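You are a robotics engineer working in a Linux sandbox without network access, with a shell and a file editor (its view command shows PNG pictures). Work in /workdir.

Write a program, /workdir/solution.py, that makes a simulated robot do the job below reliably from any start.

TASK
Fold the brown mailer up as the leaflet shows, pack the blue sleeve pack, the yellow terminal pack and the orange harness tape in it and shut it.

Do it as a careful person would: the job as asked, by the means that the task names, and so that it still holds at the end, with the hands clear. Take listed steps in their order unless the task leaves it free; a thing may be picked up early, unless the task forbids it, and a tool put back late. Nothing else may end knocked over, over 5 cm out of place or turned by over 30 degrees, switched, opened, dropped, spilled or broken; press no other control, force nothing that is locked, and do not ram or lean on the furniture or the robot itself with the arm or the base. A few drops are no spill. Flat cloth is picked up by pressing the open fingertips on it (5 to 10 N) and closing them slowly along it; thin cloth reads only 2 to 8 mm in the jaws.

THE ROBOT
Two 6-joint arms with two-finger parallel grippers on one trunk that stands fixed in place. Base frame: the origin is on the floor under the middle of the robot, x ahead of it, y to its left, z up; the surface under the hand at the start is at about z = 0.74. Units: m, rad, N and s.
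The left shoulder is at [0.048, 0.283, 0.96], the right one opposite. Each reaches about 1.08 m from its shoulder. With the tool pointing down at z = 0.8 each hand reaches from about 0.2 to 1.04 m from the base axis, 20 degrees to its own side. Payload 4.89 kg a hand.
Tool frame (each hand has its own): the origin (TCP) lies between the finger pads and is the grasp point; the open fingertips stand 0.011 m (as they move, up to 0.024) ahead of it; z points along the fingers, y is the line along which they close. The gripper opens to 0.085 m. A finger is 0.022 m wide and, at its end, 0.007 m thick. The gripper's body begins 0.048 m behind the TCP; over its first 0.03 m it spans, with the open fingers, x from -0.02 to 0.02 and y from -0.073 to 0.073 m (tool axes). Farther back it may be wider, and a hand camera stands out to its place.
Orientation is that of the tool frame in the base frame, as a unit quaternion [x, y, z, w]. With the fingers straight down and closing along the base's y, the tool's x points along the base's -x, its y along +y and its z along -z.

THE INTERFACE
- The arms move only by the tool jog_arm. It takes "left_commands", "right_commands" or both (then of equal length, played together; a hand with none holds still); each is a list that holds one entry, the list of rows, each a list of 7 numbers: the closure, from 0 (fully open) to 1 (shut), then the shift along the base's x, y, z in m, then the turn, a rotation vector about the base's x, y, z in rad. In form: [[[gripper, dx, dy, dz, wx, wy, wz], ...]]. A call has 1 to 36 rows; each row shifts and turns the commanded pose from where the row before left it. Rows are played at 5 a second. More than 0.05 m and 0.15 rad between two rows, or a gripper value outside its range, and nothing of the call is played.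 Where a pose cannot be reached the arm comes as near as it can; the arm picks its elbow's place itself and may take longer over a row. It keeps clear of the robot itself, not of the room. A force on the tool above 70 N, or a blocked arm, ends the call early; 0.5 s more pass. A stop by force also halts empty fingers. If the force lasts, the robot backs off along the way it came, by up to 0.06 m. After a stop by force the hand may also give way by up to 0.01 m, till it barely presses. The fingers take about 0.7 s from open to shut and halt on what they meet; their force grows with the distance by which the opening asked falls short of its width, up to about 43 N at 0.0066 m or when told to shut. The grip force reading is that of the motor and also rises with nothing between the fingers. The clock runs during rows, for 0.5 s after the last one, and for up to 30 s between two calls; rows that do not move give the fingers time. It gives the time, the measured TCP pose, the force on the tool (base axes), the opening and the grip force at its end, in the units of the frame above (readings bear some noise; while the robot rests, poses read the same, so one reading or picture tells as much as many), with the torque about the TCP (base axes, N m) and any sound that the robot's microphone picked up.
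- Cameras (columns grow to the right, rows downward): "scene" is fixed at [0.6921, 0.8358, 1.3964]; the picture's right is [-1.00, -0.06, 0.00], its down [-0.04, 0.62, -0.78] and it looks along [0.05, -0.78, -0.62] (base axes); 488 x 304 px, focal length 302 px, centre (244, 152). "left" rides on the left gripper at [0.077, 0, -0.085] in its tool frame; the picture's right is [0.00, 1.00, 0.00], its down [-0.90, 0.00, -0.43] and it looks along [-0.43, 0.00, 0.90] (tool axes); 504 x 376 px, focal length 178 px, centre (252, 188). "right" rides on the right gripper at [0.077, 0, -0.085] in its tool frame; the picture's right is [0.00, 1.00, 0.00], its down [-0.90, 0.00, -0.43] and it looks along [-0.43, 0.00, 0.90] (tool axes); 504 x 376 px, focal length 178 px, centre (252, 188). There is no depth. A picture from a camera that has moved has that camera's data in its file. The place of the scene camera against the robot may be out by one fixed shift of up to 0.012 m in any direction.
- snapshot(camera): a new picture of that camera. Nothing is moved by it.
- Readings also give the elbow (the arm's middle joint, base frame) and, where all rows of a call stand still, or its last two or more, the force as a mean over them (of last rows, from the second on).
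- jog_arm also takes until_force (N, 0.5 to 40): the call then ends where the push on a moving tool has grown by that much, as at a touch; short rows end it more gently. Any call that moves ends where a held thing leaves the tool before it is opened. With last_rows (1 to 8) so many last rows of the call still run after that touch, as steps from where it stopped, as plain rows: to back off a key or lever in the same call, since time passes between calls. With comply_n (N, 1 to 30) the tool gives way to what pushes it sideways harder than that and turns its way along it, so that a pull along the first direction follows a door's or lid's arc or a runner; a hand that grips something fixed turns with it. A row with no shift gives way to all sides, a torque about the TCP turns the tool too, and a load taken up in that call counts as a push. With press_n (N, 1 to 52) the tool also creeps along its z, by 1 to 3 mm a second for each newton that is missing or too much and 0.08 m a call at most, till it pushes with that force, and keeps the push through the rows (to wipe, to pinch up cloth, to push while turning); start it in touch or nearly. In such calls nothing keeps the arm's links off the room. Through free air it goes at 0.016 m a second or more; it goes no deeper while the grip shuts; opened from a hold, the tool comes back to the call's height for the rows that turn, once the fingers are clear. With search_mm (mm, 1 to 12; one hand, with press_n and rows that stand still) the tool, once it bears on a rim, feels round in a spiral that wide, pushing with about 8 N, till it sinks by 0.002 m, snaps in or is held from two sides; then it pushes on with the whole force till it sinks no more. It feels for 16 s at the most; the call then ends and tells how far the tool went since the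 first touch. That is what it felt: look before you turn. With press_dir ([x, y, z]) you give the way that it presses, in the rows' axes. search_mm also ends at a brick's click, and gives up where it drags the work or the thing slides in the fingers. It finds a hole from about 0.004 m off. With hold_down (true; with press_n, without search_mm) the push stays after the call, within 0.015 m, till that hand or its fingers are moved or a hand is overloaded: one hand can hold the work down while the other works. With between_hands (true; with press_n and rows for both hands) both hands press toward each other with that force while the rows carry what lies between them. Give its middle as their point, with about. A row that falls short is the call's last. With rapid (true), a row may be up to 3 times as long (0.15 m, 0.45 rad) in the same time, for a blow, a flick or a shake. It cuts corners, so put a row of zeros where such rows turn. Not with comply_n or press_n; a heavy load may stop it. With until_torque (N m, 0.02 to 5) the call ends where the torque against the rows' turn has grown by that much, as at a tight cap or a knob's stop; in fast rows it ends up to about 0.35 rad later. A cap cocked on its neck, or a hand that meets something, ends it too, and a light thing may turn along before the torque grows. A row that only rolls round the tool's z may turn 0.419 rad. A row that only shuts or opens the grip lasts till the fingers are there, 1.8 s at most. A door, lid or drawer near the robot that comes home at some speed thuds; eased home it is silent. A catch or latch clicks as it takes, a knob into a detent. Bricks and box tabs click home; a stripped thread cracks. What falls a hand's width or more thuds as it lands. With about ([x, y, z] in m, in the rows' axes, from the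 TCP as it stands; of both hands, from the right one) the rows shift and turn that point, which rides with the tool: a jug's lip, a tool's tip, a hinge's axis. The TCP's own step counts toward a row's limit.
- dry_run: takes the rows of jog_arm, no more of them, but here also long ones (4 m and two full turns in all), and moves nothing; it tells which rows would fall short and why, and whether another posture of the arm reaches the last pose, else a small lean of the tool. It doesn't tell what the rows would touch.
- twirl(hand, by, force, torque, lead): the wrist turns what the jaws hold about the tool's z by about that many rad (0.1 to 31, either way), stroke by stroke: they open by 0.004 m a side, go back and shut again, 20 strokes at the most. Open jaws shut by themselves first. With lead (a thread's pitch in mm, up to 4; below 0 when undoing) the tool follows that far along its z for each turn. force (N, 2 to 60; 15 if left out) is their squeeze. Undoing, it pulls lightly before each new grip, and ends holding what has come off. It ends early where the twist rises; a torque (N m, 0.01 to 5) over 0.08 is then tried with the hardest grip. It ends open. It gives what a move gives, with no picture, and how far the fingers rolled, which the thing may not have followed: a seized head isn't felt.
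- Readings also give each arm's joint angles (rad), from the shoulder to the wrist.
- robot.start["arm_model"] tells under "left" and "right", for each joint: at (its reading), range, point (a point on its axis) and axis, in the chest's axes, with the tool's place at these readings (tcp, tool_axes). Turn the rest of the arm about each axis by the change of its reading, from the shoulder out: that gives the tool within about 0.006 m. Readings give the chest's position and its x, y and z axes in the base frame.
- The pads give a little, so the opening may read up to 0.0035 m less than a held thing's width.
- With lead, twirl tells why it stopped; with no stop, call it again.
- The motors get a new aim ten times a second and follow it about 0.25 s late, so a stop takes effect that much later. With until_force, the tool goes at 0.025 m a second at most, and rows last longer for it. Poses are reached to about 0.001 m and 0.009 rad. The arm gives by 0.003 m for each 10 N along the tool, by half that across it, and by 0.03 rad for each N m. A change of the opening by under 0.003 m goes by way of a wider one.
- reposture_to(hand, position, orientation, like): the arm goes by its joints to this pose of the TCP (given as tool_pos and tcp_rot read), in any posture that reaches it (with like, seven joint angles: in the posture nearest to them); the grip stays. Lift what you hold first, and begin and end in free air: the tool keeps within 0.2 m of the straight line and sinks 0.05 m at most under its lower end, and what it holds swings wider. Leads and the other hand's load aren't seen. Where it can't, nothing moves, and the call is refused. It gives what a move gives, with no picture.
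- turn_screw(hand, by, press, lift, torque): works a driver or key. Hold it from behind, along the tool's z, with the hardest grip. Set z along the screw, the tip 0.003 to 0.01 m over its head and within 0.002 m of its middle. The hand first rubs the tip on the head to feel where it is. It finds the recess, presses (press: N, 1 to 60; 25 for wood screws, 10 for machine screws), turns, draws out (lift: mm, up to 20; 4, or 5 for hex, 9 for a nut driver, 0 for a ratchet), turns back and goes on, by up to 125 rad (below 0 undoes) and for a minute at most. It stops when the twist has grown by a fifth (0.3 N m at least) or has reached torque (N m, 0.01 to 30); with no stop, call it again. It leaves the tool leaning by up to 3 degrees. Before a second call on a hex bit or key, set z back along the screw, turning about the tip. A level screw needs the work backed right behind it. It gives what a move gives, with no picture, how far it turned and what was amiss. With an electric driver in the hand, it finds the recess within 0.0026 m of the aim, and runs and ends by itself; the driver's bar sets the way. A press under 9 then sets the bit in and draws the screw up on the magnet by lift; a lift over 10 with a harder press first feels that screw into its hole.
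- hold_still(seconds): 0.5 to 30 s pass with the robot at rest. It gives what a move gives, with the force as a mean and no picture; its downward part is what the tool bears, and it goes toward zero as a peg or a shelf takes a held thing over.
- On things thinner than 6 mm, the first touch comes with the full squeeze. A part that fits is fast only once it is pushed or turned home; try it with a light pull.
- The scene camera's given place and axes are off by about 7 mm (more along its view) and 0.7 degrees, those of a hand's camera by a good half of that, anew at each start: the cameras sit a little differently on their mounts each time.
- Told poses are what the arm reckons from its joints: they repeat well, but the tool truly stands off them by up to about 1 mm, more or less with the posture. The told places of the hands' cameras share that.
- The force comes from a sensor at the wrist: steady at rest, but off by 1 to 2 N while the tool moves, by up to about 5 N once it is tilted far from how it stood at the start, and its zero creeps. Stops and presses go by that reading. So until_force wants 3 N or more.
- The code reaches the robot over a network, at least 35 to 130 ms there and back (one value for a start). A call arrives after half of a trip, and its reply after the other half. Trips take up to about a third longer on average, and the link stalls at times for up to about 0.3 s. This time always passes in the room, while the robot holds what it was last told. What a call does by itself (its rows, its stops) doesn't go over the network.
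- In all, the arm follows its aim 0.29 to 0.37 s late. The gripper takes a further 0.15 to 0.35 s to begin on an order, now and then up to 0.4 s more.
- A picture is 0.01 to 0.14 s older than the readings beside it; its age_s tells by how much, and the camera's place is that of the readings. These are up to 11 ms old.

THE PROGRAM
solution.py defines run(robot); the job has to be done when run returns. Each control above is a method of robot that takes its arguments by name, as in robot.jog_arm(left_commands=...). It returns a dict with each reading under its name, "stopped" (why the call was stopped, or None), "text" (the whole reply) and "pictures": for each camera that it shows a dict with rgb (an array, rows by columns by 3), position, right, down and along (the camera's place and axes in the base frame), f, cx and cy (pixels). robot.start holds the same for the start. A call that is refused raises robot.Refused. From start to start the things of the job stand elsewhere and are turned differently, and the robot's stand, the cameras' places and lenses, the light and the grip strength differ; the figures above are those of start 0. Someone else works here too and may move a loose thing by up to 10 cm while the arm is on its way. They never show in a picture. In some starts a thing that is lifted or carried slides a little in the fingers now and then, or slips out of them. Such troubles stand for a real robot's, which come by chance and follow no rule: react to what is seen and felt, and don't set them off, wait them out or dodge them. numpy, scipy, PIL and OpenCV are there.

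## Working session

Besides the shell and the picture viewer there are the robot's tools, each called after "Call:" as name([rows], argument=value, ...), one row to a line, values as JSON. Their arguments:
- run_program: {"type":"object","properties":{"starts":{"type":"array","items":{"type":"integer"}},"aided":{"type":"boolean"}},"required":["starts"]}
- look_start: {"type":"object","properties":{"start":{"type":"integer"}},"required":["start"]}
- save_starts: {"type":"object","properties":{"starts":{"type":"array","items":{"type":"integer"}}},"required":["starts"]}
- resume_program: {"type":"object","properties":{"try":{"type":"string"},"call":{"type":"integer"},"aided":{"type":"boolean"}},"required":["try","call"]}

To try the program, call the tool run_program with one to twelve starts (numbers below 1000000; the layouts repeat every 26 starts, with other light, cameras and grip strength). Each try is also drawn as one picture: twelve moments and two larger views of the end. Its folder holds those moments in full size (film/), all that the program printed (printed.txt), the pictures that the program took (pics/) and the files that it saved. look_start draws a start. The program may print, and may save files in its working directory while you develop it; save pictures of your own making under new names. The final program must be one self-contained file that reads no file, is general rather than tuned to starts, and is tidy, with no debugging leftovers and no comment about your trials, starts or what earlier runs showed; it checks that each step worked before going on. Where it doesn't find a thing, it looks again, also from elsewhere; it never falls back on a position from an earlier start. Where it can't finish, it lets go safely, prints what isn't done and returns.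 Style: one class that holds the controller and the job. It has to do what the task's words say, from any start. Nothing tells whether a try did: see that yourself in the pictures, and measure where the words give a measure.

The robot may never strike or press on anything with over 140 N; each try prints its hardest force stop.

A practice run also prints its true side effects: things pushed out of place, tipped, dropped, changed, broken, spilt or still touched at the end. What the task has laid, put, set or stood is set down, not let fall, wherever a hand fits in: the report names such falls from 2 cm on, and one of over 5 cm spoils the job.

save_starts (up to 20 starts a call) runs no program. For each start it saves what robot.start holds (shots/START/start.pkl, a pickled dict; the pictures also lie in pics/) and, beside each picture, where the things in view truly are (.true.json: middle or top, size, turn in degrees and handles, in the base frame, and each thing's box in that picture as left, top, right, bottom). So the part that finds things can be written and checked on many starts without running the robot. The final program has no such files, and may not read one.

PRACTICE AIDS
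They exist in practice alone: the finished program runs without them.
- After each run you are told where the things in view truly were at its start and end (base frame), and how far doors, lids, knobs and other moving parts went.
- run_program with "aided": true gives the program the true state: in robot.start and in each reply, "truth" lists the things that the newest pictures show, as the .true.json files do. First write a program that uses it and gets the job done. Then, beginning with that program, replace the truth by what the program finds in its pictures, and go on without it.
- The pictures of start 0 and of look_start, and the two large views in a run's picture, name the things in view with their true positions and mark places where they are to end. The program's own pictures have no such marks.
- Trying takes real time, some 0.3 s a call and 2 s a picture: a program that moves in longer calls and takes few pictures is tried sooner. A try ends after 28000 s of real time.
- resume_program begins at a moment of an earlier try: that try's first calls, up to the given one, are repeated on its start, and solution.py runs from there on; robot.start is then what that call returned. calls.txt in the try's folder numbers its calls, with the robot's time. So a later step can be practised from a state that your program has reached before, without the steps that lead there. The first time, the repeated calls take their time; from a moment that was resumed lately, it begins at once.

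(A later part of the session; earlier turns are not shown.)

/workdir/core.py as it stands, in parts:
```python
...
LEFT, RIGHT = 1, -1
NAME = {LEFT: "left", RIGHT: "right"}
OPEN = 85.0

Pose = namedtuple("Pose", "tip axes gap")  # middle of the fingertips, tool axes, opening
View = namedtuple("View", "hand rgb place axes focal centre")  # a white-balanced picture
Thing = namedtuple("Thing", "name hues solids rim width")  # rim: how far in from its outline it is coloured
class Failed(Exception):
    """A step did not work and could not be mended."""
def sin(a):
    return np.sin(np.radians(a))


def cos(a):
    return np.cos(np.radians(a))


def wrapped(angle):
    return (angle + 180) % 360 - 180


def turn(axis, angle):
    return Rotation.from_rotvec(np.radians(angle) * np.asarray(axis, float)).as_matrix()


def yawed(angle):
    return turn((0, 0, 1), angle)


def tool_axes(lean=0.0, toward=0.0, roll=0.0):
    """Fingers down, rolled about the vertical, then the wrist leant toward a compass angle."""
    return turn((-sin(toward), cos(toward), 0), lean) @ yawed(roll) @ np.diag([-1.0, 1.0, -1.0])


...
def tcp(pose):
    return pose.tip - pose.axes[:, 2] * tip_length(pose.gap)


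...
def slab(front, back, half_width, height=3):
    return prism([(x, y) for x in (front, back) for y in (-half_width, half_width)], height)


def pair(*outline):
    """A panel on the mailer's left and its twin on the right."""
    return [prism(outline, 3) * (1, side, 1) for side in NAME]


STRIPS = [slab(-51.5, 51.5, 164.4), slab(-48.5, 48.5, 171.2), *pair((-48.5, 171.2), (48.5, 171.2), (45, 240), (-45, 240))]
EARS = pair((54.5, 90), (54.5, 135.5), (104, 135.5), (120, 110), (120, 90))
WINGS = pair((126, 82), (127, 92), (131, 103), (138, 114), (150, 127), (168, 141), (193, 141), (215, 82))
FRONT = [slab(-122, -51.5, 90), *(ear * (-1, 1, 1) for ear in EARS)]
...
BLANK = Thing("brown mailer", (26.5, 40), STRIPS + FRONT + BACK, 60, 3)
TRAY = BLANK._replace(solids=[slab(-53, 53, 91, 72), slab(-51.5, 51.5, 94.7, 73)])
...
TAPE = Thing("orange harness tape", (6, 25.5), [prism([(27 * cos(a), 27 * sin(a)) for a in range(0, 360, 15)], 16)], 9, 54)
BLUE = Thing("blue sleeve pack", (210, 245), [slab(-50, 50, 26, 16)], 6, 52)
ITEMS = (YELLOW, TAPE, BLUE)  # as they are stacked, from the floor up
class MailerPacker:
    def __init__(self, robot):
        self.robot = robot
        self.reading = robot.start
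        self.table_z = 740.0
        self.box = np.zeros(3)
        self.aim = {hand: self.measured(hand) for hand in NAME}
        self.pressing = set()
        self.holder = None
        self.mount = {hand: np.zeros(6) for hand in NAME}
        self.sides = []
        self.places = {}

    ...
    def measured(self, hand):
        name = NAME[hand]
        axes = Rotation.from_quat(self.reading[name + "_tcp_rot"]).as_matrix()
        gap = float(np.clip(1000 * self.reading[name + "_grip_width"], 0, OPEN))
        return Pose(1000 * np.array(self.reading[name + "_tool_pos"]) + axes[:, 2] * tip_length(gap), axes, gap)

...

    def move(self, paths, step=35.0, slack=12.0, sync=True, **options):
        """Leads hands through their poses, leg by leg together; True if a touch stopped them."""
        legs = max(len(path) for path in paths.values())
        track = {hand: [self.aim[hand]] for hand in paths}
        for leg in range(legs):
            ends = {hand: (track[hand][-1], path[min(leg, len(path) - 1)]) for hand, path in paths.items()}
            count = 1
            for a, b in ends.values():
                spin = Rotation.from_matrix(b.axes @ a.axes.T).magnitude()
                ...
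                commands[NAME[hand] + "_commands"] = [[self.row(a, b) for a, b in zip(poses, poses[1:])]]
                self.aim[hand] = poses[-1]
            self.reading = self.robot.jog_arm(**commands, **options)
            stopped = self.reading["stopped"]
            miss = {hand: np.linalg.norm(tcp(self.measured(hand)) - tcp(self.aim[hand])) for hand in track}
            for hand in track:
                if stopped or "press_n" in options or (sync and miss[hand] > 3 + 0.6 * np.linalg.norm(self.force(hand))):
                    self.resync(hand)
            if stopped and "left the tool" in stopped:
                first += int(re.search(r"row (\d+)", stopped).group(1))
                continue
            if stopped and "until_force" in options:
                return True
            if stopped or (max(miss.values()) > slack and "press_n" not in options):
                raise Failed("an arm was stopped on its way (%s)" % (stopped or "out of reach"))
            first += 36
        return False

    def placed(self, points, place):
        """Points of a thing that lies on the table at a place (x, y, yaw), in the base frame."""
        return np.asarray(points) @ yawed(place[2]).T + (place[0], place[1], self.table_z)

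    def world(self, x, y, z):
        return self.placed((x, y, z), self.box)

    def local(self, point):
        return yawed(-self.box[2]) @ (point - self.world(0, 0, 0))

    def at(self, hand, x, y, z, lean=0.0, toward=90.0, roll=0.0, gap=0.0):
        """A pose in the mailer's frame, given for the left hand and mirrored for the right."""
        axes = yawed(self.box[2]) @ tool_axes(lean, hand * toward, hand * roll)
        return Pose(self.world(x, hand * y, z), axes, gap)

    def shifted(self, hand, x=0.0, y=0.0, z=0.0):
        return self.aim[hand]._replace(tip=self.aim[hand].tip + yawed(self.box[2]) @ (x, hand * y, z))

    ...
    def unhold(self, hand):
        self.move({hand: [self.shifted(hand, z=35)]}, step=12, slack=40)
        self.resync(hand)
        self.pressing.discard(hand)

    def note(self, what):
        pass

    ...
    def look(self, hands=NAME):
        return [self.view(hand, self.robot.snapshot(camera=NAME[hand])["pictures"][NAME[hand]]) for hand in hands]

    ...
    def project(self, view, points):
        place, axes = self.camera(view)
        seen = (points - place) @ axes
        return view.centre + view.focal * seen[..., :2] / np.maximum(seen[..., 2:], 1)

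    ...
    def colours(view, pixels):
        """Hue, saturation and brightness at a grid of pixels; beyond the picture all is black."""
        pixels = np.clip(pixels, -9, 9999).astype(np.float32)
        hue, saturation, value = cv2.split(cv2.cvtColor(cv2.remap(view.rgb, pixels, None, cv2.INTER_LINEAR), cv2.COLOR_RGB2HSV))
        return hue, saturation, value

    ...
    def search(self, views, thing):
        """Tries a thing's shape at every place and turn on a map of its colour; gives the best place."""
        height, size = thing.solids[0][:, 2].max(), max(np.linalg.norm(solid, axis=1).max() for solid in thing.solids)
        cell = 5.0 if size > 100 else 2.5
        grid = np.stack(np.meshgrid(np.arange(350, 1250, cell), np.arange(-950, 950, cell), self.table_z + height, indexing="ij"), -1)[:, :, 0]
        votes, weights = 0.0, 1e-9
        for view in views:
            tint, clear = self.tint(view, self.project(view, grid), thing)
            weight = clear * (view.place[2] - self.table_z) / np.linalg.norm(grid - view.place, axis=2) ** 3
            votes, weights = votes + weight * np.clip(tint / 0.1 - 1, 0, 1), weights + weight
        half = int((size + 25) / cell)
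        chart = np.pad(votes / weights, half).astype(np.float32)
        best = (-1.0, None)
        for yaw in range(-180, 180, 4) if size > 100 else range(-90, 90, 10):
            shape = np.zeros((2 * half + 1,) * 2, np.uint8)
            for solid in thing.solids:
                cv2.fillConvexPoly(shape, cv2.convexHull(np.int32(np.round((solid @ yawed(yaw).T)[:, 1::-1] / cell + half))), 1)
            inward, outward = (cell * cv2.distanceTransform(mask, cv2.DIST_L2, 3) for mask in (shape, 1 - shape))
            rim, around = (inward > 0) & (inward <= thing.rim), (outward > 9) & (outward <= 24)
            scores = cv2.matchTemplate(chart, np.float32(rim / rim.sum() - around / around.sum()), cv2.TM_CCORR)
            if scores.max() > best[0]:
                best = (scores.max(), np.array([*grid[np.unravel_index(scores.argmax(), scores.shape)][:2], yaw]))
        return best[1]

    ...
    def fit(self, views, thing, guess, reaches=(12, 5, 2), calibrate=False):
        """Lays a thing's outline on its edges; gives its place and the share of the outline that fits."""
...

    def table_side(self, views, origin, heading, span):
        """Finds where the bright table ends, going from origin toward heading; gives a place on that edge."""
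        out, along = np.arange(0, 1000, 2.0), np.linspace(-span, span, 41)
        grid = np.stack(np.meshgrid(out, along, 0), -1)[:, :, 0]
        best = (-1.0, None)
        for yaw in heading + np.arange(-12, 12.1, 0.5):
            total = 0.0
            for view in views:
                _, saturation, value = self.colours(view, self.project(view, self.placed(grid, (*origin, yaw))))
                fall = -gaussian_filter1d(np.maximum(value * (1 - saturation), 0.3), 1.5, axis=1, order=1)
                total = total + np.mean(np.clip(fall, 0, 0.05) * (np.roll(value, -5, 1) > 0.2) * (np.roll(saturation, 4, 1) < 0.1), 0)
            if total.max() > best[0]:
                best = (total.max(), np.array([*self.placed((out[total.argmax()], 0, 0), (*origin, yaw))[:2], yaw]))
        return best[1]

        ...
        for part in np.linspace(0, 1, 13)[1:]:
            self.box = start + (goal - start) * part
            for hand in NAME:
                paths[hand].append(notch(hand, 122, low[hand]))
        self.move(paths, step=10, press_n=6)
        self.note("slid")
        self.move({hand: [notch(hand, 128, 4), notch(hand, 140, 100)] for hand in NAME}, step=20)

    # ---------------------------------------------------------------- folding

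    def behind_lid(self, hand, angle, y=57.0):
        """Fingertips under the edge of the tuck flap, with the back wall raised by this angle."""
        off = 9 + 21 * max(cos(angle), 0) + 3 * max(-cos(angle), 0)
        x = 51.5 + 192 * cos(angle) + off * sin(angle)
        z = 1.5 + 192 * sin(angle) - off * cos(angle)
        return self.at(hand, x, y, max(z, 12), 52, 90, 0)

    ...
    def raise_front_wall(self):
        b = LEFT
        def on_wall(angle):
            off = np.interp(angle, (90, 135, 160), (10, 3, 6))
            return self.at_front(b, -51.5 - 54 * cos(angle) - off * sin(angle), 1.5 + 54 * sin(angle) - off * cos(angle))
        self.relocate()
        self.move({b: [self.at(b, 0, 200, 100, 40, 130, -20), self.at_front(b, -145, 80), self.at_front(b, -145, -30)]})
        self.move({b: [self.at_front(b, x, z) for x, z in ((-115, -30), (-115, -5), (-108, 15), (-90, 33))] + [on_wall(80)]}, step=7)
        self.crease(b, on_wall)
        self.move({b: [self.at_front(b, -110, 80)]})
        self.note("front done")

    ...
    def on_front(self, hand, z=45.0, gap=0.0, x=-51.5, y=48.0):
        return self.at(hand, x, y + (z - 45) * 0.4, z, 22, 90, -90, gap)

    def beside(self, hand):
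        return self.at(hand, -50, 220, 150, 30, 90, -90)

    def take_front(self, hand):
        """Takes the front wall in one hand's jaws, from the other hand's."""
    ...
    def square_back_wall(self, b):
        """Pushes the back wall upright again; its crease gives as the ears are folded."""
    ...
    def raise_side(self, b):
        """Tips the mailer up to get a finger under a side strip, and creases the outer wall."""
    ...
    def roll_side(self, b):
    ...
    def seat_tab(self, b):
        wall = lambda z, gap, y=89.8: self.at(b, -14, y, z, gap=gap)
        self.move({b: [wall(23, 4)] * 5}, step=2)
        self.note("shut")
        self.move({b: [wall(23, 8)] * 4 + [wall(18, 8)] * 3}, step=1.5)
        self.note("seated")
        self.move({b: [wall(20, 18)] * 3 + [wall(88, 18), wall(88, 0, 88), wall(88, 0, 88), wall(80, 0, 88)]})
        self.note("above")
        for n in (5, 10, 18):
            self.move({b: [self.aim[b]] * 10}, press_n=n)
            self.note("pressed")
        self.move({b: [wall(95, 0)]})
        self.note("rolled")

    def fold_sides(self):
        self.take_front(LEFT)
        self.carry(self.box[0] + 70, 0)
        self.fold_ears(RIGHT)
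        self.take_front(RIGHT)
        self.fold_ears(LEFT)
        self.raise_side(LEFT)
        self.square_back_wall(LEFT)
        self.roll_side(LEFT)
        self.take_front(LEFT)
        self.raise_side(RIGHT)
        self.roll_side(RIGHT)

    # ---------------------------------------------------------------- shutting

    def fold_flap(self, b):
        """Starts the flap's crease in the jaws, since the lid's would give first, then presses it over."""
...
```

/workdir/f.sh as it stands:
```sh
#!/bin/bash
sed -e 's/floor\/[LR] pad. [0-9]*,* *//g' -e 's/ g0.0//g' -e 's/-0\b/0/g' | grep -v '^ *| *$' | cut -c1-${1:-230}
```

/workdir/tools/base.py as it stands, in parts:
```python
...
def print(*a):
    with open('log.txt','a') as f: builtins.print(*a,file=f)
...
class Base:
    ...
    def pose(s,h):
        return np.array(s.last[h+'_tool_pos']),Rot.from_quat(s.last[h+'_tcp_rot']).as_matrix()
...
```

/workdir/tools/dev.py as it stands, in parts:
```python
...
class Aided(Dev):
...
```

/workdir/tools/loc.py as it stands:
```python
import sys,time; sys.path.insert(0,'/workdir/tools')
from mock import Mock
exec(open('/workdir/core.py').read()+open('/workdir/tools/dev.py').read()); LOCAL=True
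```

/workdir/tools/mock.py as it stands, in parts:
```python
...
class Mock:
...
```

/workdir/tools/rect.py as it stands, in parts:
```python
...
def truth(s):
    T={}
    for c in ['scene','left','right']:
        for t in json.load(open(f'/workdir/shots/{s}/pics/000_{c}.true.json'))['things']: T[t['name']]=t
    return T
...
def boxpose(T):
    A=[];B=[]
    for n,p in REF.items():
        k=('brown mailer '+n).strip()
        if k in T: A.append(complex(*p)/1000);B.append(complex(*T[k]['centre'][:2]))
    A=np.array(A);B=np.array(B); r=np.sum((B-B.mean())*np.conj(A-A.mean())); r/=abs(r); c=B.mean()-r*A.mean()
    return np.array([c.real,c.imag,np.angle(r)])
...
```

```bash
cd /workdir; python3 - <<'E'
s=open('core.py').read()
def rep(a,b,n=1):
    global s
    assert a in s, a
    s=s.replace(a,b,n)
def between(a,b,new):
    global s
    i=s.index(a); k=s.index(b,i); s=s[:i]+new+s[k:]
rep("STRIPS = [slab(-51.5, 51.5, 164.4), slab(-48.5, 48.5, 171.2), *pair(","STRIPS = [slab(-52, 52, 164.4), slab(-48.5, 48.5, 171.2), slab(-9, 9, 242.5),\n          *pair(")
rep("(54.5, 135.5), (104, 135.5)","(54.5, 136.4), (104, 136.4)")
rep("(150, 127), (168, 141), (193, 141)","(149, 128), (168, 143), (193, 143)")
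between("    def table_side(","    # ---------------------------------------------------------------- folding",'''    def table_end(self, views, origin, headings, span):
        """Where the bright table ends, going from origin: a place on that edge, facing outward."""
        out = np.arange(0, 900, 2.0)
        grid = np.stack(np.meshgrid(out, np.linspace(-span, span, 41), 0), -1)[:, :, 0]
        best = (0.02 * len(views), None)
        for yaw in headings:
            total = 0.0
            for view in views:
                _, saturation, value = self.colours(view, self.project(view, self.placed(grid, (*origin, yaw))))
                fall = -gaussian_filter1d(np.maximum(value * (1 - saturation), 0.3), 1.5, axis=1, order=1)
                total = total + np.mean(np.tanh(10 * fall) * (np.roll(value, -6, 1) > 0.2) * (np.roll(saturation, 4, 1) < 0.1), 0)
            if total.max() > best[0]:
                best = (total.max(), np.array([*self.placed((out[total.argmax()], 0, 0), (*origin, yaw))[:2], yaw]))
        self.score = best[0]
        return best[1]

    def above(self, hand, x, y, z, roll=0.0):
        return Pose(np.array([x, y, self.table_z + z]), tool_axes(roll=hand * roll), 0.0)

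    def overview(self, thing):
        """Looks for a thing from high up, from one place after another; gives its place and the views."""
        for x, y, roll in ((680, 220, 0), (600, 400, 0), (760, 260, -90)):
            self.move({hand: [self.aim[hand]._replace(tip=np.array([*self.aim[hand].tip[:2], max(self.aim[hand].tip[2], self.table_z + 130)])),
                              *[self.above(hand, x, hand * y, 320, roll)] * 2] for hand in NAME}, slack=40)
            views = self.look()
            place, share = self.fit(views, thing, self.search(views, thing), (20, 10, 5))
            self.note("overview %s %s %.2f" % (thing.name, place, share))
            if share > 0.35:
                return place, views
        raise Failed("the %s is nowhere to be seen" % thing.name)

    def survey(self):
        """Finds everything. Views of the blank with the wrists turned tell how the cameras are mounted."""
        for _ in range(3):
            self.mount = {hand: np.zeros(6) for hand in NAME}
            self.box, wide = self.overview(BLANK)
            x, y = np.clip(self.world(50, 0, 0)[:2], (650, -220), (780, 220))
            views = list(wide)
            for apart, z, roll in ((150, 220, -90), (130, 140, -170)):
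                self.move({hand: [self.above(hand, x, y + hand * apart, z, roll)] * 2 for hand in NAME})
                views += self.look()
            self.move({hand: [self.above(hand, x, y + hand * 150, 200, -90), self.resting(hand)] for hand in NAME})
            self.box, share = self.fit(views, BLANK, self.box, (14, 8, 4, 2), calibrate=True)
            self.edge = self.table_end(wide, (900, y), np.arange(168, 192, 0.5), 300)
            self.note("surveyed %.2f %s" % (share, self.edge))
            if share > 0.8 and self.edge is not None:
                break
        else:
            raise Failed("the blank and the table's edge could not be measured")
        ends = [self.table_end(wide, self.placed((-150, 0, 0), self.edge)[:2], [self.edge[2] + 90 * side], 130) for side in NAME]
        self.borders = [self.edge] + [end for end in ends if end is not None]
        for item in ITEMS:
            place, share = self.fit(wide, item, self.search(wide, item))
            self.places[item.name] = place if share > 0.35 else self.overview(item)[0]

    def relocate(self, thing, hands=NAME):
        """Measures again where the mailer is, by the parts whose shape is known."""
        for _ in range(2):
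            views = self.look(hands)
            place, share = self.fit(views, thing, self.box, (25, 12, 5, 2))
            if share < 0.5:
                place, share = max((place, share), self.fit(views, thing, self.search(views, thing)), key=lambda found: found[1])
            if share > 0.35:
                self.box = place
                self.note("relocated %.2f" % share)
                return
        raise Failed("the mailer is not where it should be, or out of shape")

    # ---------------------------------------------------------------- handling the contents

    def resting(self, hand):
        return self.above(hand, 640, hand * 320, 160)

    def from_shoulder(self, hand, point):
        model = self.robot.start["arm_model"][NAME[hand]]
        return point - 1000 * (np.array(self.robot.start["chest position"]) + model["point"][0])

    def bearing(self, hand, point):
        way = self.from_shoulder(hand, point)
        return np.degrees(np.arctan2(way[1], way[0]))

    def reaches(self, hand, pose):
        return np.linalg.norm(self.from_shoulder(hand, pose.tip - 266 * pose.axes[:, 2])) < 895

    def on_item(self, item, place, pitch, tilt=0.0, z=0.0, play=-8.0):
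        """Jaws across an item's middle, pitched about their closing line and tilted sideways."""
        axes = yawed(place[2]) @ turn((1, 0, 0), tilt) @ tool_axes(pitch, 180)
        z += (4.5 if item is BLUE else 2.5) + 11 * sin(pitch) * cos(pitch) ** 2 + item.width / 2 * abs(sin(tilt))
        return Pose(self.placed((0, 0, z), place), axes, min(item.width + play, OPEN))

    def grip_for(self, hand, item, place):
        """The least leant grip within a hand's reach, as place, pitch and tilt; None if there is none."""
        bearing = self.bearing(hand, self.placed((0, 0, 0), place))
        yaw = bearing if item is TAPE else bearing + wrapped(2 * (place[2] - bearing)) / 2
        for tilt in (0, 8 * np.sign(bearing - yaw)):
            for pitch in (UPRIGHT, 18, 26, 34):
                grip = (np.array([*place[:2], yaw]), pitch, tilt)
                if self.reaches(hand, self.on_item(item, *grip)):
                    return grip
        return None

    def holds(self, hand, item):
        return abs(self.measured(hand).gap + 1 - item.width) < 4.5

    def hover(self, hand, item):
        """Looks at an item from just above; True if it lies where it was thought to."""
        grip = self.grip_for(hand, item, self.places[item.name])
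        self.move({hand: [self.resting(hand), *[self.on_item(item, *grip, z=65, play=OPEN)] * 2], -hand: [self.resting(-hand)]}, slack=30)
        views = self.look([hand])
        place, share = self.fit(views, item, self.search(views, item))
        self.note("hover %s %s %.2f" % (item.name, place, share))
        if share < 0.6:
            self.move({hand: [self.resting(hand)]})
            place = self.overview(item)[0]
        self.places[item.name] = place
        return share >= 0.6 and np.linalg.norm(place[:2] - grip[0][:2]) < 15 and (item is TAPE or abs(sin(place[2] - grip[0][2])) < 0.25)

    def pick(self, hand, item, grip):
        """Takes an item from the table; False if the fingers met something or came up without it."""
        up = self.on_item(item, *grip, z=65, play=20)
        self.move({hand: [self.on_item(item, *grip, z=18, play=20)]})
        if not self.move({hand: [self.on_item(item, *grip, play=20)]}, until_force=8):
            self.move({hand: [self.on_item(item, *grip, play=play) for play in (12, 6, 0, -8, -8, -8, -8)]})
            self.note("gripped")
            if self.holds(hand, item) and self.bring(hand, item, [self.on_item(item, *grip, z=25)], step=10):
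                return True
        self.move({hand: [self.aim[hand]._replace(gap=up.gap)] * 4 + [up, self.resting(hand)]}, slack=30)
        return False

    def bring(self, hand, item, path, **options):
        self.move({hand: path}, laden=True, **options)
        return self.holds(hand, item)

    def set_down(self, hand, item, grip, z):
        """Lowers an item till it bears on what is under it, and lets go; True if it was held till then."""
        held = self.bring(hand, item, [self.on_item(item, *grip, z=z + 14)], step=15)
        self.note("low")
        held = held and self.bring(hand, item, [self.on_item(item, *grip, z=z - 3)], step=2, until_force=4)
        self.note("down")
        self.move({hand: [self.aim[hand]._replace(gap=item.width + 6.0)] * 5})
        self.note("let go")
        self.move({hand: [self.on_item(item, *grip, z=95, play=6)]}, step=20, slack=30)
        return held

    def hands_for(self, item):
        """The hands that reach an item, with their grips, the nearer hand first."""
        place = self.places[item.name]
        grips = [(hand, self.grip_for(hand, item, place)) for hand in sorted(NAME, key=lambda hand: -hand * place[1])]
        if not any(grip for _, grip in grips):
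            raise Failed("the %s is out of reach" % item.name)
        return [(hand, grip) for hand, grip in grips if grip]

    def room(self, shapes):
        """Gives a function that tells how far points on the table are from the nearest of some shapes."""
        free = np.ones((320, 440), np.uint8)
        def cells(points):
            return np.int32(np.clip(np.round(points[..., :2] / 5) + (0, 220), 0, (319, 439)))
        for shape in shapes:
            cv2.fillConvexPoly(free, cv2.convexHull(cells(shape)[:, ::-1]), 0)
        distance = 5 * cv2.distanceTransform(free, cv2.DIST_L2, 5)
        return lambda points: distance[tuple(np.moveaxis(cells(points), -1, 0))]

    def work_area(self):
        """What the blank sweeps on its way to the table's edge, and the hands while they fold it."""
        stops = [self.box, *self.route()]
        shapes = [self.placed(solid, a + (b - a) * part) for a, b in zip(stops, stops[1:])
                  for part in np.linspace(0, 1, 12) for solid in (*BLANK.solids, slab(110, 150, 155))]
        return shapes + [self.placed(zone, stops[-1]) for zone in (slab(0, 105, 370), slab(0, 500, 170), slab(200, 275, 130) + (0, 130, 0))]

    def parking_place(self, hand, item):
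        """The nearest free place outside the work area that a hand reaches with ease, or None."""
        others = [self.placed(other.solids[0], self.places[other.name]) for other in ITEMS if other is not item]
        spots = np.array([(x, hand * y, self.table_z) for x in range(500, 950, 10) for y in range(200, 620, 10)])
        needed = spots[:, None] + [(x, y, 0) for x in (-1, 0, 1) * item.solids[0][:, :1].max(0) for y in (-35, 0, 35)]
        clear = self.room(self.work_area() + others)(needed)
        for border in self.borders:
            clear = np.minimum(clear, (border[:2] - needed[..., :2]) @ (cos(border[2]), sin(border[2])))
        cost = np.linalg.norm(spots[:, :2] - self.places[item.name][:2], axis=1) - 8 * np.minimum(clear.min(1), 45)
        for index in np.argsort(cost):
            if clear[index].min() >= 20 and self.reaches(hand, Pose(spots[index], tool_axes(4, 180), 0.0)):
                return np.array([*spots[index, :2], 0.0])
        return None

    def in_the_way(self):
        """The items that lie in the work area, or too far off for the grip that packing needs."""
        room = self.room(self.work_area())
        return [item for item in ITEMS if self.hands_for(item)[0][1][1:] != (UPRIGHT, 0)
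                or room(self.placed(np.vstack([item.solids[0] * (part, 1, 1) for part in (1, 0.5, 0)]), self.places[item.name])).min() < 15]

    def park(self, item):
        """One try at moving an item out of the way."""
        for hand, _ in self.hands_for(item):
            spot = self.parking_place(hand, item)
            if spot is not None:
                grip = self.hover(hand, item) and self.grip_for(hand, item, self.places[item.name])
                if grip and self.pick(hand, item, grip):
                    if self.bring(hand, item, [self.on_item(item, spot, *grip[1:], z=25)], step=25):
                        self.set_down(hand, item, (spot, *grip[1:]), 0)
                    self.places[item.name] = np.array([*self.aim[hand].tip[:2], 0.0])
                    self.move({hand: [self.shifted(hand, z=40), self.resting(hand)]}, slack=30)
                return
        raise Failed("there is no room to put the %s aside" % item.name)

    def pack(self, item, z):
        """Lays an item in the middle of the mailer, on the stack that has reached this height."""
        for _ in range(8):
            hand, grip = self.hands_for(item)[0]
            if np.all(np.abs(self.local(self.placed((0, 0, 0), self.places[item.name]))[:2]) < (50, 85)):
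                return
            if grip[1] > 18 or grip[2]:
                self.park(item)
                continue
            grip = self.hover(hand, item) and self.grip_for(hand, item, self.places[item.name])
            if not grip or not self.pick(hand, item, grip):
                continue
            # The long pack only fits across the mailer; the hand then leans away from the upright lid.
            yaw, tilt, x = (-90 * hand, 5 * hand, -5) if item is BLUE else (0, 0, 0)
            def inside(x, y=0.0, yaw=yaw):
                return np.array([*self.world(x, hand * y, 0)[:2], self.box[2] + yaw]), grip[1], tilt
            if self.bring(hand, item, [self.on_item(item, *inside(-20, 290, yaw / 2), z=40), self.on_item(item, *inside(-20, 170), z=90)], step=25):
                self.look_into_tray(-hand)
                if self.bring(hand, item, [self.on_item(item, *inside(-20), z=90), self.on_item(item, *inside(x), z=85)], step=20):
                    self.set_down(hand, item, inside(x), z)
            self.places[item.name] = np.array([*self.aim[hand].tip[:2], 0.0])
            self.move({hand: [self.shifted(hand, x=-20, z=40), self.resting(hand)]})
            self.note("packed")
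        raise Failed("the %s could not be packed" % item.name)

    def look_into_tray(self, hand):
        self.move({hand: [self.resting(hand), *[self.at(hand, -20, 130, 130, 15, 180)] * 2]})
        self.relocate(TRAY)
        self.move({hand: [self.resting(hand)]})

    # ---------------------------------------------------------------- placing the blank

    def route(self):
        """Where the blank is led: last, with its front wall out over the table's edge; if it faces the robot, first side on."""
        def on_table(inward, y, yaw):
            x = self.edge[0] - (y - self.edge[1]) * np.tan(np.radians(self.edge[2])) - inward / cos(self.edge[2])
            return np.array([x, y, self.box[2] + wrapped(self.edge[2] - 180 + yaw - self.box[2])])
        side = np.sign(sin(self.box[2]))
        return [on_table(155, -128 * side, 90 * side)] * bool(cos(self.box[2]) < -0.2) + [on_table(25, -20, 0)]

    def place_blank(self):
        """Clears the work area and brings the blank to the table's edge, looking afresh after each move."""
        for _ in range(20):
            goal, blockers = self.route()[0], self.in_the_way()
            if blockers:
                self.park(blockers[0])
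                if self.in_the_way():
                    continue
            elif np.all(np.abs(goal - self.box) < (4, 15, 2)):
                return
            else:
                self.slide_blank(goal)
            self.box, views = self.overview(BLANK)
            for item in ITEMS:
                place, share = self.fit(views, item, self.search(views, item))
                self.places[item.name] = place if share > 0.35 else self.overview(item)[0]
        raise Failed("the blank could not be brought to the table's edge")

    def slide_blank(self, goal):
        """Puts a fingertip in the notch on either side of the lid's crease and leads the blank."""
        side = 1 if cos((self.box[2] + goal[2]) / 2) > 0 else -1
        def notch(hand, y, z):
            tip, roll = self.world(128 + (y - 124) / 5, side * hand * y, z), wrapped(self.box[2] + 90 * (1 - side))
            for lean in range(0, 36):
                axes = tool_axes(lean, self.bearing(hand, tip) + 180, roll)
                if self.reaches(hand, Pose(tip, axes, 0.0)):
                    break
            return Pose(tip + (0, 0, np.abs(axes[2, :2]) @ (11, 4.3)), axes, 0.0)
        expected = self.box
        self.move({hand: [self.resting(hand), *[notch(hand, 142, 70)] * 2] for hand in NAME})
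        self.relocate(BLANK)
        if np.abs(self.box - expected).max() > 10:
            return
        self.move({hand: [notch(hand, 142, 8)] for hand in NAME})
        self.move({hand: [notch(hand, 142, 1)] * 8 for hand in NAME}, step=4, press_n=6, press_dir=DOWN)
        low = {hand: self.aim[hand].tip[2] - notch(hand, 142, 0).tip[2] for hand in NAME}
        self.note("touched")
        start, paths = self.box, {hand: [notch(hand, y, low[hand]) for y in (133, 127, 122)] for hand in NAME}
        for part in np.linspace(0, 1, 13)[1:]:
            self.box = start + (goal - start) * part
            for hand in NAME:
                paths[hand].append(notch(hand, 122, low[hand]))
        self.move(paths, step=10, press_n=6, press_dir=DOWN)
        self.note("slid")
        self.move({hand: [notch(hand, 128, 4), notch(hand, 140, 100), self.resting(hand)] for hand in NAME}, step=20)

''')
rep("OPEN = 85.0\n","OPEN = 85.0\nUPRIGHT = 10  # the least pitch that keeps a hand's body off the raised lid\nDOWN = [0, 0, -1]\n")
rep("        self.sides = []\n","        self.edge = None\n        self.borders = []\n")
rep("sync=True, **options","sync=True, laden=False, **options")
rep('''            if stopped and "left the tool" in stopped:
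''','''            if stopped and "left the tool" in stopped:
                if laden:
                    return False
''')
rep('''        self.relocate()
        self.move({b: [self.at(b, 0, 200, 100, 40, 130, -20), self.at_front''','''        self.move({b: [self.at(b, 0, 200, 100, 40, 130, -20)] * 2})
        self.relocate(BLANK._replace(solids=STRIPS + FRONT))
        self.move({b: [self.at_front''')
rep('''        self.relocate()
        self.move({a: [self.at(a, 10, 60, 60, 25, 90, -30), self.at(a, 15, 153, 50, 35, 90, -90)],
                   b: [self.at(b, -40, 200, 130, 40, 130, -20), self.behind_lid(b, 15, 190)]})
''','''        self.move({a: [self.at(a, 10, 60, 60, 25, 90, -30), *[self.beside(a)] * 2], b: [self.at(b, -80, 120, 130, 40, 130, -20), self.beside(b)]})
        self.relocate(BLANK._replace(solids=STRIPS))
        self.move({a: [self.at(a, 15, 153, 50, 35, 90, -90)], b: [self.at(b, 120, 260, 120, 45, 90, -30), self.behind_lid(b, 15, 190)]})
''')
rep('''    def fold_sides(self):
        self.take_front(LEFT)
''','''    def fold_sides(self):
        self.move({LEFT: [self.beside(LEFT)] * 2})
        self.relocate(BLANK._replace(solids=STRIPS))
        self.take_front(LEFT)
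''')
rep('''        self.raise_side(RIGHT)
        self.roll_side(RIGHT)
''','''        self.raise_side(RIGHT)
        self.square_back_wall(RIGHT)
        self.roll_side(RIGHT)
        self.move({LEFT: [self.on_front(LEFT, gap=30)] * 3 + [self.on_front(LEFT, 100, 30), self.beside(LEFT)]})
        self.holder = None
''')
rep('''        for n in (5, 10, 18):
            self.move({b: [self.aim[b]] * 10}, press_n=n)
            self.note("pressed")
        self.move({b: [wall(95, 0)]})
''','''        self.move({b: [self.aim[b]] * 14}, press_n=12)
        self.note("pressed")
        self.unhold(b)
        self.move({b: [self.at(b, -60, 150, 130, 15), self.resting(b)]})
''')
open('core.py','w').write(s)
E
cat > t8.py <<'E'
import sys,glob,time; sys.path.insert(0,'tools')
from rect import truth,boxpose
import pickle
exec(open('core.py').read())
np.set_printoptions(precision=1,suppress=True,linewidth=200)
class R: pass
L={}
for s in range(26):
    R.start=pickle.load(open(f'shots/{s}/start.pkl','rb'))
    T=truth(s); b=boxpose(T)*[1000,1000,57.296]
    j=MailerPacker(R); V=[j.view(h,R.start['pictures'][NAME[h]]) for h in NAME]
    g=j.search(V,BLANK); p,q=j.fit(V,BLANK,g,(20,10,5)); p2,q2=j.fit(V,BLANK,p,(14,8,4,2),True)
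    e=j.table_end(V,(900,b[1]),np.arange(168,192,.5),300); o=[e,'%.2f'%j.score]; E=[e]
    for h in NAME: x=j.table_end(V,j.placed((-150,0,0),e)[:2],[e[2]+90*h],130); o+=[x if x is None else int(x[1]),'%.2f'%j.score]; E.append(x)
    P={}
    for it in ITEMS:
        tr=np.array([*np.array(T[it.name]['centre'][:2])*1000,T[it.name]['yaw']]); P[it.name]=tr
        pp,qq=j.fit(V,it,j.search(V,it)); o+=['%.0f/%.2f'%(np.linalg.norm((pp-tr)[:2]),qq)]
    print(s,p-b,'%.2f %.2f'%(q,q2),*o); L[s]=(b,E,P)
pickle.dump(L,open('v/layouts.pkl','wb'))
for d in sorted(glob.glob('runs/028*')):
    V=[j.view(LEFT if 'left' in f else RIGHT,pickle.load(open(f,'rb'))[0]) for f in sorted(glob.glob(d+'/p*.pkl'))[:2]]
    e=j.table_end(V,(900,0),np.arange(168,192,.5),300); o=[e,'%.2f'%j.score]
    for h in NAME: x=j.table_end(V,j.placed((-150,0,0),e)[:2],[e[2]+90*h],130); o+=[x if x is None else int(x[1]),'%.2f'%j.score]
    print(d,*o)
E
python3 t8.py
```

```text
0 [-5.   3.2  0.2] 0.56 0.95 [570.   22.6 180. ] 1.43 -547 0.74 752 0.59 6/0.81 3/1.02 7/0.94
1 [ 2.9  1.9 -0.3] 0.63 0.92 [ 622.  -125.7  180. ] 1.58 -749 0.51 554 0.74 10/0.69 6/1.00 10/0.57
2 [ 2.   0.3 -0.2] 0.97 0.96 [572.  -41.7 180. ] 1.41 -697 0.73 598 0.81 2/1.00 2/1.00 8/0.62
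3 [ 0.6 -3.1 -0.2] 0.80 0.96 [568.  38. 180.] 1.50 -646 0.71 649 0.71 3/0.93 1/0.98 4/1.01
4 [0.1 1.6 0.3] 0.58 0.91 [620.  -51.2 180.5] 1.29 -695 0.70 602 0.72 4/0.66 2/1.00 5/0.62
5 [ 1.7  4.  -0.3] 0.65 0.96 [572.   -1.5 180. ] 1.31 -595 0.65 700 0.64 4/0.96 4/1.00 6/1.01
6 [-1.1 -6.4 -0.2] 0.65 0.91 [618.  -80.1 179.5] 0.88 -701 0.47 590 0.66 6/0.94 6/1.03 4/0.99
7 [-0.1 -8.1  0.1] 0.55 0.96 [570.   43.7 179.5] 1.45 -655 0.70 642 0.75 9/0.60 8/1.00 7/0.82
8 [ 3.2  1.1 -2. ] 0.48 0.91 [618.   61.2 180. ] 1.12 -598 0.60 701 0.72 2/0.69 3/1.00 7/0.57
9 [ 0.4 -5.5  0.5] 0.42 0.87 [ 624.  -195.8  180. ] 0.70 -887 0.72 390 0.73 2/0.95 3/1.08 9/0.90
10 [-0.9 -1.8 -0.1] 0.80 0.91 [620.  113.5 179.5] 0.72 -545 0.67 746 0.74 3/0.81 3/1.10 3/1.05
11 [-5.8  1.8 -0.4] 0.80 0.90 [618.  -25.6 180. ] 0.98 -697 0.63 598 0.73 4/0.81 2/1.00 3/0.86
12 [-1.4  2.5  0.1] 0.91 0.96 [570.   45.4 180. ] 1.79 -598 0.67 701 0.66 5/0.92 2/1.00 7/0.70
13 [-0.2 -3.   0. ] 0.72 0.92 [ 568.  -170.2  180. ] 1.69 -702 0.64 599 0.76 6/0.65 4/0.94 3/0.69
14 [ 5.6 -2.   0.2] 0.82 0.90 [624.   26.7 180. ] 0.75 -593 0.68 692 0.75 5/0.76 5/1.00 7/0.63
15 [ 5.2  0.6 -0.1] 0.74 0.93 [624.   -9.7 180.5] 1.16 -694 0.75 595 0.81 6/0.94 6/1.00 6/0.97
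16 [ 0.4 -0.7 -0.1] 0.64 0.89 [620.  -61.1 180. ] 0.97 -649 0.51 642 0.79 4/0.82 2/1.00 4/0.74
17 [ 0.2 -2.3  0.2] 0.70 0.95 [570.  -20.6 180. ] 0.69 -600 0.69 697 0.75 3/0.72 1/1.00 0/1.00
18 [-1.9  4.2  0.3] 0.56 0.95 [568.  -16.6 180.5] 1.79 -595 0.71 702 0.74 3/0.85 3/1.00 7/0.72
19 [ 0.8  0.7 -0.3] 0.65 0.96 [568.   57.2 180. ] 1.48 -600 0.68 695 0.80 4/0.99 3/1.00 1/0.76
20 [2.9 0.6 0.6] 0.65 0.88 [ 674.  -172.9  180.5] 0.66 -837 0.75 446 0.79 5/0.94 6/1.00 4/0.93
21 [-3.1  0.1  0.3] 0.87 0.92 [618.  -26.3 180.5] 0.73 -686 0.72 599 0.75 5/0.54 3/0.83 424/0.66
22 [-1.2  5.5 -0.3] 0.61 0.89 [618. -48. 180.] 1.29 -694 0.70 599 0.74 0/0.89 2/1.00 4/0.86
23 [ 1.3 -1.7  0. ] 0.76 0.95 [570.   11.7 180. ] 1.61 -648 0.65 649 0.72 3/0.76 2/1.00 4/0.68
24 [5.9 0.7 0.8] 0.47 0.96 [572.   32.6 180. ] 1.17 -651 0.65 648 0.70 4/0.69 1/1.00 8/0.65
25 [-2.4 -3.2  0. ] 0.78 0.94 [620.  -73.1 180. ] 0.68 -693 0.74 592 0.73 1/0.67 2/1.00 3/0.67
runs/028_start12 [572.   0. 180.] 1.41 -594 0.64 696 0.76
runs/028_start27 [620.    2.4 179.5] 1.39 -746 0.72 551 0.68
runs/028_start35 [614.   5. 179.] 0.80 -35 0.23 396 0.67
runs/028_start42 [620.   0. 180.] 1.03 -642 0.72 646 0.76
runs/028_start65 [576.    2.8 179.5] 0.86 -702 0.72 593 0.75
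runs/028_start8 [622.    4.9 179. ] 0.96 -593 0.71 700 0.75
```

```bash
cd /workdir; cat > tools/ed.py <<'E'
import atexit
s=open('/workdir/core.py').read()
def rep(a,b,n=1):
    global s
    assert a in s, a
    s=s.replace(a,b,n)
def between(a,b,new):
    global s
    i=s.index(a); k=s.index(b,i) if b else len(s); s=s[:i]+new+s[k:]
def save(): open('/workdir/core.py','w').write(s)
E
python3 - <<'E'
exec(open('tools/ed.py').read())
rep("best = (0.02 * len(views), None)","best = (0.2 * len(views), None)")
rep("        self.score = best[0]\n","")
rep("self.table_end(wide, (900, y)","self.table_end(views, (900, y)")
rep('''        chart = np.pad(votes / weights, half).astype(np.float32)
''','''        chart = np.pad(votes / weights * (self.inland(grid) > -size), half).astype(np.float32)
''')
rep('''        clear = self.room(self.work_area() + others)(needed)
        for border in self.borders:
            clear = np.minimum(clear, (border[:2] - needed[..., :2]) @ (cos(border[2]), sin(border[2])))
''','''        clear = np.minimum(self.room(self.work_area() + others)(needed), self.inland(needed))
''')
rep('''    def above(self''','''    def inland(self, points):
        """How far points are within those of the table's edges that were seen."""
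        distance = np.full(points.shape[:-1], np.inf)
        for border in self.borders:
            distance = np.minimum(distance, (border[:2] - points[..., :2]) @ (cos(border[2]), sin(border[2])))
        return distance

    def above(self''')
save()
E
cat > t9.py <<'E'
import sys,pickle
exec(open('core.py').read())
np.set_printoptions(precision=0,suppress=True,linewidth=200)
class R: start=pickle.load(open('shots/0/start.pkl','rb'))
L=pickle.load(open('v/layouts.pkl','rb')); rng=np.random.default_rng(0)
def plan(b,E,P):
    j=MailerPacker(R); j.box=b; j.edge=E[0]; j.borders=E; j.places=dict(P); o=[]
    for _ in range(6):
        bl=j.in_the_way()
        if not bl: return o
        it=bl[0]
        for h,g in j.hands_for(it):
            sp=j.parking_place(h,it)
            if sp is not None: break
        else: raise Failed('no room '+it.name+str(j.places[it.name]))
        o.append(f"{it.name[0]}{NAME[h][0].upper()}{g[1]},{g[2]:.0f}{j.places[it.name][:2]}->{sp[:2]}"); j.places[it.name]=sp
    raise Failed('loop')
n=f=0
for s,(b,E,P) in L.items():
    try: print(s,*plan(b,E,P))
    except Failed as e: print(s,'FAIL',e)
    for k in range(12):
        Q=dict(P); it=ITEMS[k%3]; a=rng.uniform(0,360); Q[it.name]=Q[it.name]+[*(rng.uniform(40,100)*np.array([cos(a),sin(a)])),rng.uniform(-30,30)]; n+=1
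        try: plan(b,E,Q)
        except Failed as e: print('      pert',e,Q[it.name]); f+=1
print(f,n)
E
python3 t9.py
```

```text
0 yR10,0[ 924. -123.]->[ 920. -270.] oR10,0[ 732. -353.]->[ 770. -350.]
1 yR18,0[1005. -354.]->[ 940. -400.] bL34,8[1012.   83.]->[940. 320.]
      pert the blue sleeve pack is out of reach [1018.  175.   92.]
      pert the blue sleeve pack is out of reach [1073.  131.  144.]
2 yR10,0[ 623. -355.]->[ 790. -360.] bL10,0[862. 287.]->[860. 320.]
3 yR10,0[ 652. -265.]->[ 790. -330.] oR10,0[ 833. -218.]->[ 900. -270.] bL10,0[675. 374.]->[670. 430.]
4 oR10,0[ 777. -291.]->[ 820. -350.] bL10,0[876. 299.]->[880. 320.]
5 yR10,0[ 680. -233.]->[ 790. -330.] oR10,0[ 660. -376.]->[ 660. -470.]
6 oR10,0[ 714. -407.]->[ 710. -470.] bL10,0[763. 316.]->[850. 320.]
7 oR10,0[ 841. -234.]->[ 940. -280.] bL10,0[658. 361.]->[670. 430.]
8 oR10,0[ 751. -292.]->[ 820. -360.]
9 oR18,0[1004. -521.]->[ 940. -520.] bL18,0[915.  26.]->[910. 320.]
10 yR10,0[ 705. -299.]->[ 830. -300.] oR10,0[ 948. -112.]->[ 940. -280.]
11 yR10,0[ 742. -363.]->[ 840. -360.]
12 oR10,0[ 628. -164.]->[ 770. -300.]
13 yR10,0[ 869. -369.]->[ 870. -420.] oR10,0[ 633. -385.]->[ 640. -490.] bL10,0[820. 227.]->[820. 320.]
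14 yR10,0[ 902. -186.]->[ 900. -270.] oR10,0[ 696. -337.]->[ 700. -470.] bL18,0[990. 336.]->[940. 340.]
15 yR10,0[ 739. -364.]->[ 840. -370.]
16 oR10,0[ 751. -360.]->[ 750. -470.]
      pert the blue sleeve pack is out of reach [1001.  356. -101.]
      pert the blue sleeve pack is out of reach [1019.  321. -104.]
17 yR10,0[ 832. -243.]->[ 840. -270.] oR10,0[ 677. -351.]->[ 770. -380.] bL10,0[676. 415.]->[680. 430.]
18 yR10,0[ 853. -217.]->[ 860. -270.] oR10,0[ 625. -249.]->[ 770. -370.]
19 oR10,0[ 637. -253.]->[ 770. -400.]
20 bL10,0[832. 104.]->[900. 340.]
21
22 yR10,0[ 701. -337.]->[ 710. -470.] bL10,0[738. 305.]->[850. 320.]
23 oR10,0[ 894. -223.]->[ 890. -270.]
24 oR10,0[ 709. -341.]->[ 770. -340.]
25 bL10,0[916. 247.]->[920. 320.]
4 312
```

```bash
cd /workdir; python3 - <<'E'
exec(open('tools/ed.py').read())
rep('''        return np.linalg.norm(self.from_shoulder(hand, pose.tip - 266 * pose.axes[:, 2])) < 895
''','''        """The wrist lies 242 behind the TCP and 133 beside the arm's plane; its first link is 100 long."""
        wrist = self.from_shoulder(hand, tcp(pose) - 242 * pose.axes[:, 2])
        out = np.linalg.norm(wrist[:2])
        link = np.array([-pose.axes[2, 2], pose.axes[:2, 2] @ wrist[:2] / out])
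        return np.linalg.norm((np.sqrt(out ** 2 - 133 ** 2), wrist[2]) - 100 * link / np.linalg.norm(link)) < ARM_LENGTH
''')
rep("DOWN = [0, 0, -1]\n","ARM_LENGTH = 803.0  # upper arm and forearm, nearly stretched\nDOWN = [0, 0, -1]\n")
rep("for tilt in (0, 8 * np.sign(bearing - yaw)):","for tilt in np.copysign((0, 6, 11), bearing - yaw):")
rep("z += (4.5 if item is BLUE else 2.5) + 11 * sin(pitch) * cos(pitch) ** 2 + item.width / 2 * abs(sin(tilt))",
    "z += max(4.5 if item is BLUE else 2.5, 1 + (item.width + max(play, 0)) / 2 * abs(sin(tilt))) + 11 * sin(pitch)")
rep("slab(200, 275, 130) + (0, 130, 0)","slab(200, 275, 115) + (0, 115, 0)")
rep("Pose(spots[index], tool_axes(4, 180), 0.0)","Pose(spots[index], tool_axes(), 0.0)")
save()
E
python3 t9.py | grep -v '^[0-9]* *$' | cut -c1-150 | grep -E "pert|FAIL|^(1|9|14|20) |^[0-9]+ [0-9]+$"
cat > t10.py <<'E'
exec(open('/workdir/tools/loc.py').read())
L=pickle.load(open('v/layouts.pkl','rb')); F=[]
for s in map(int,sys.argv[1:]):
    b,E,P=L[s]; r=Mock(box=(b[0]/1000,b[1]/1000,np.radians(b[2])),edge=E[0][0]/1000); j=Aided(r); j.relocate(); j.edge=E[0]; r.views=[(180,70)]
    print('---',s)
    try:
        for k in range(3):
            g=j.route()[0]
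            if np.all(np.abs(g-j.box)<(4,15,2)): break
            j.slide_blank(g); j.relocate()
    except Failed as e: print(e); j.note('failed')
    F+=r.frames
r.frames=F[-20:]; r.save('v/a.png')
E
time python3 t10.py 4 7 15 20 | ./f.sh 260
```

```text
1 bL34,6[1012.   83.]->[940. 290.]
      pert the blue sleeve pack is out of reach [1018.  175.   92.]
      pert the blue sleeve pack is out of reach [1073.  131.  144.]
9 bL10,0[915.  26.]->[910. 320.]
14 yR10,-0[ 902. -186.]->[ 900. -270.] oR10,0[ 696. -337.]->[ 700. -470.]
20 bL10,-0[832. 104.]->[900. 340.]
2 312
--- 4
[3] touched: L(132,142,0 F0,0,6) R(132,-142,3 F1,0,6)  | d 0.0,0.0,0.0 
      rsv=48 | L pada/table 1, L padb/table 1, R padb/table 10
[4] slid: L(128,122,0 F2,1,6) R(128,-122,0 F2,0,6)  | d 2.5,1.7,1.1 
      rsv=48 | L pada/table 12, R padb/table 17, L padb/table 10, R back ear/R padb 1, R pada/table 4, L back ear/L pada 1
--- 7
[3] touched: L(132,142,1 F1,0,6) R(132,-142,0 F0,0,6)  | d 0.0,0.0,0.0 
      lsv=46 | L pada/table 10, R pada/table 1, R padb/table 1
[4] slid: L(128,122,0 F2,0,6) R(128,-122,0 F3,0,6)  | d 2.6,0.6,0.3 
      lsv=48 | L pada/table 24, R pada/table 7, R padb/table 19, L back ear/L pada 2, L padb/table 7, R back ear/R padb 0
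--- 15
[3] touched: L(132,-142,0 F0,0,6) R(132,142,0 F0,0,6)  | d 0.0,0.0,0.0 
       | L pada/table 1, L padb/table 1, R pada/table 1, R padb/table 1
[4] slid: L(128,-122,1 F-1,2,6) R(127,123,0 F-3,-1,6)  | d 6.8,-2.9,1.8 
      lsv=48 gap=21 | R pada/table 7, R padb/table 19, L pada/table 18, L padb/table 6, L lid wing/R padb 0, L pada/R back ear 1
[8] touched: L(131,142,0 F0,0,6) R(132,-143,1 F0,0,6)  | d 0.0,0.0,0.0 
      lsv=50 rsv=49 | L pada/table 4, L padb/table 3, R padb/table 12
[9] slid: L(127,122,0 F-2,2,6) R(128,-122,0 F2,0,6)  | d -3.7,-8.1,1.9 
      rsv=47 gap=15 | R padb/table 23, L lid wing/L pada 1, R back ear/R padb 2, L pada/table 12, L padb/table 8, R lid wing/R padb 1, R pada/table 14
--- 20
[3] touched: L(132,-142,-21 F0,0,0) R(132,142,0 F0,0,6)  | d 0.0,0.0,0.0 
       | R pada/table 1, R padb/table 1
[5] slid: L(148,-160,-37 F-237,-133,6) R(128,122,2 F-1,-2,6)  | d -20.9,-33.3,-2.5 
      rsv=46 gap=0 | R pada/table 8, R padb/table 23, L back ear/R padb 2, L heelb/R lid wing 2, L heelb/R back ear 6, L lid wing/R padb 2, L follb/table 72, L linkb/R lid wing 1, L linkb/R back ear 2, L pada/table 62
   !! 6 left off [47.4 26.6 -2. ] 0.6 deg [0.  0.  0.] [ -6.  24.   0.  94. 118.  90.  -5.]
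an arm was stopped on its way (out of reach)
[6] failed: L(-220,-137,158 F0,0,0) R(446,-190,158 F0,0,0)  | d 212.8,73.2,-21.7 
      rsv=49 gap=4 | L pada/table 75, L follb/table 184, L heelb/R back ear 1, L pada/R back ear 0
real	0m41.615s
user	0m41.630s
sys	0m0.104s
```

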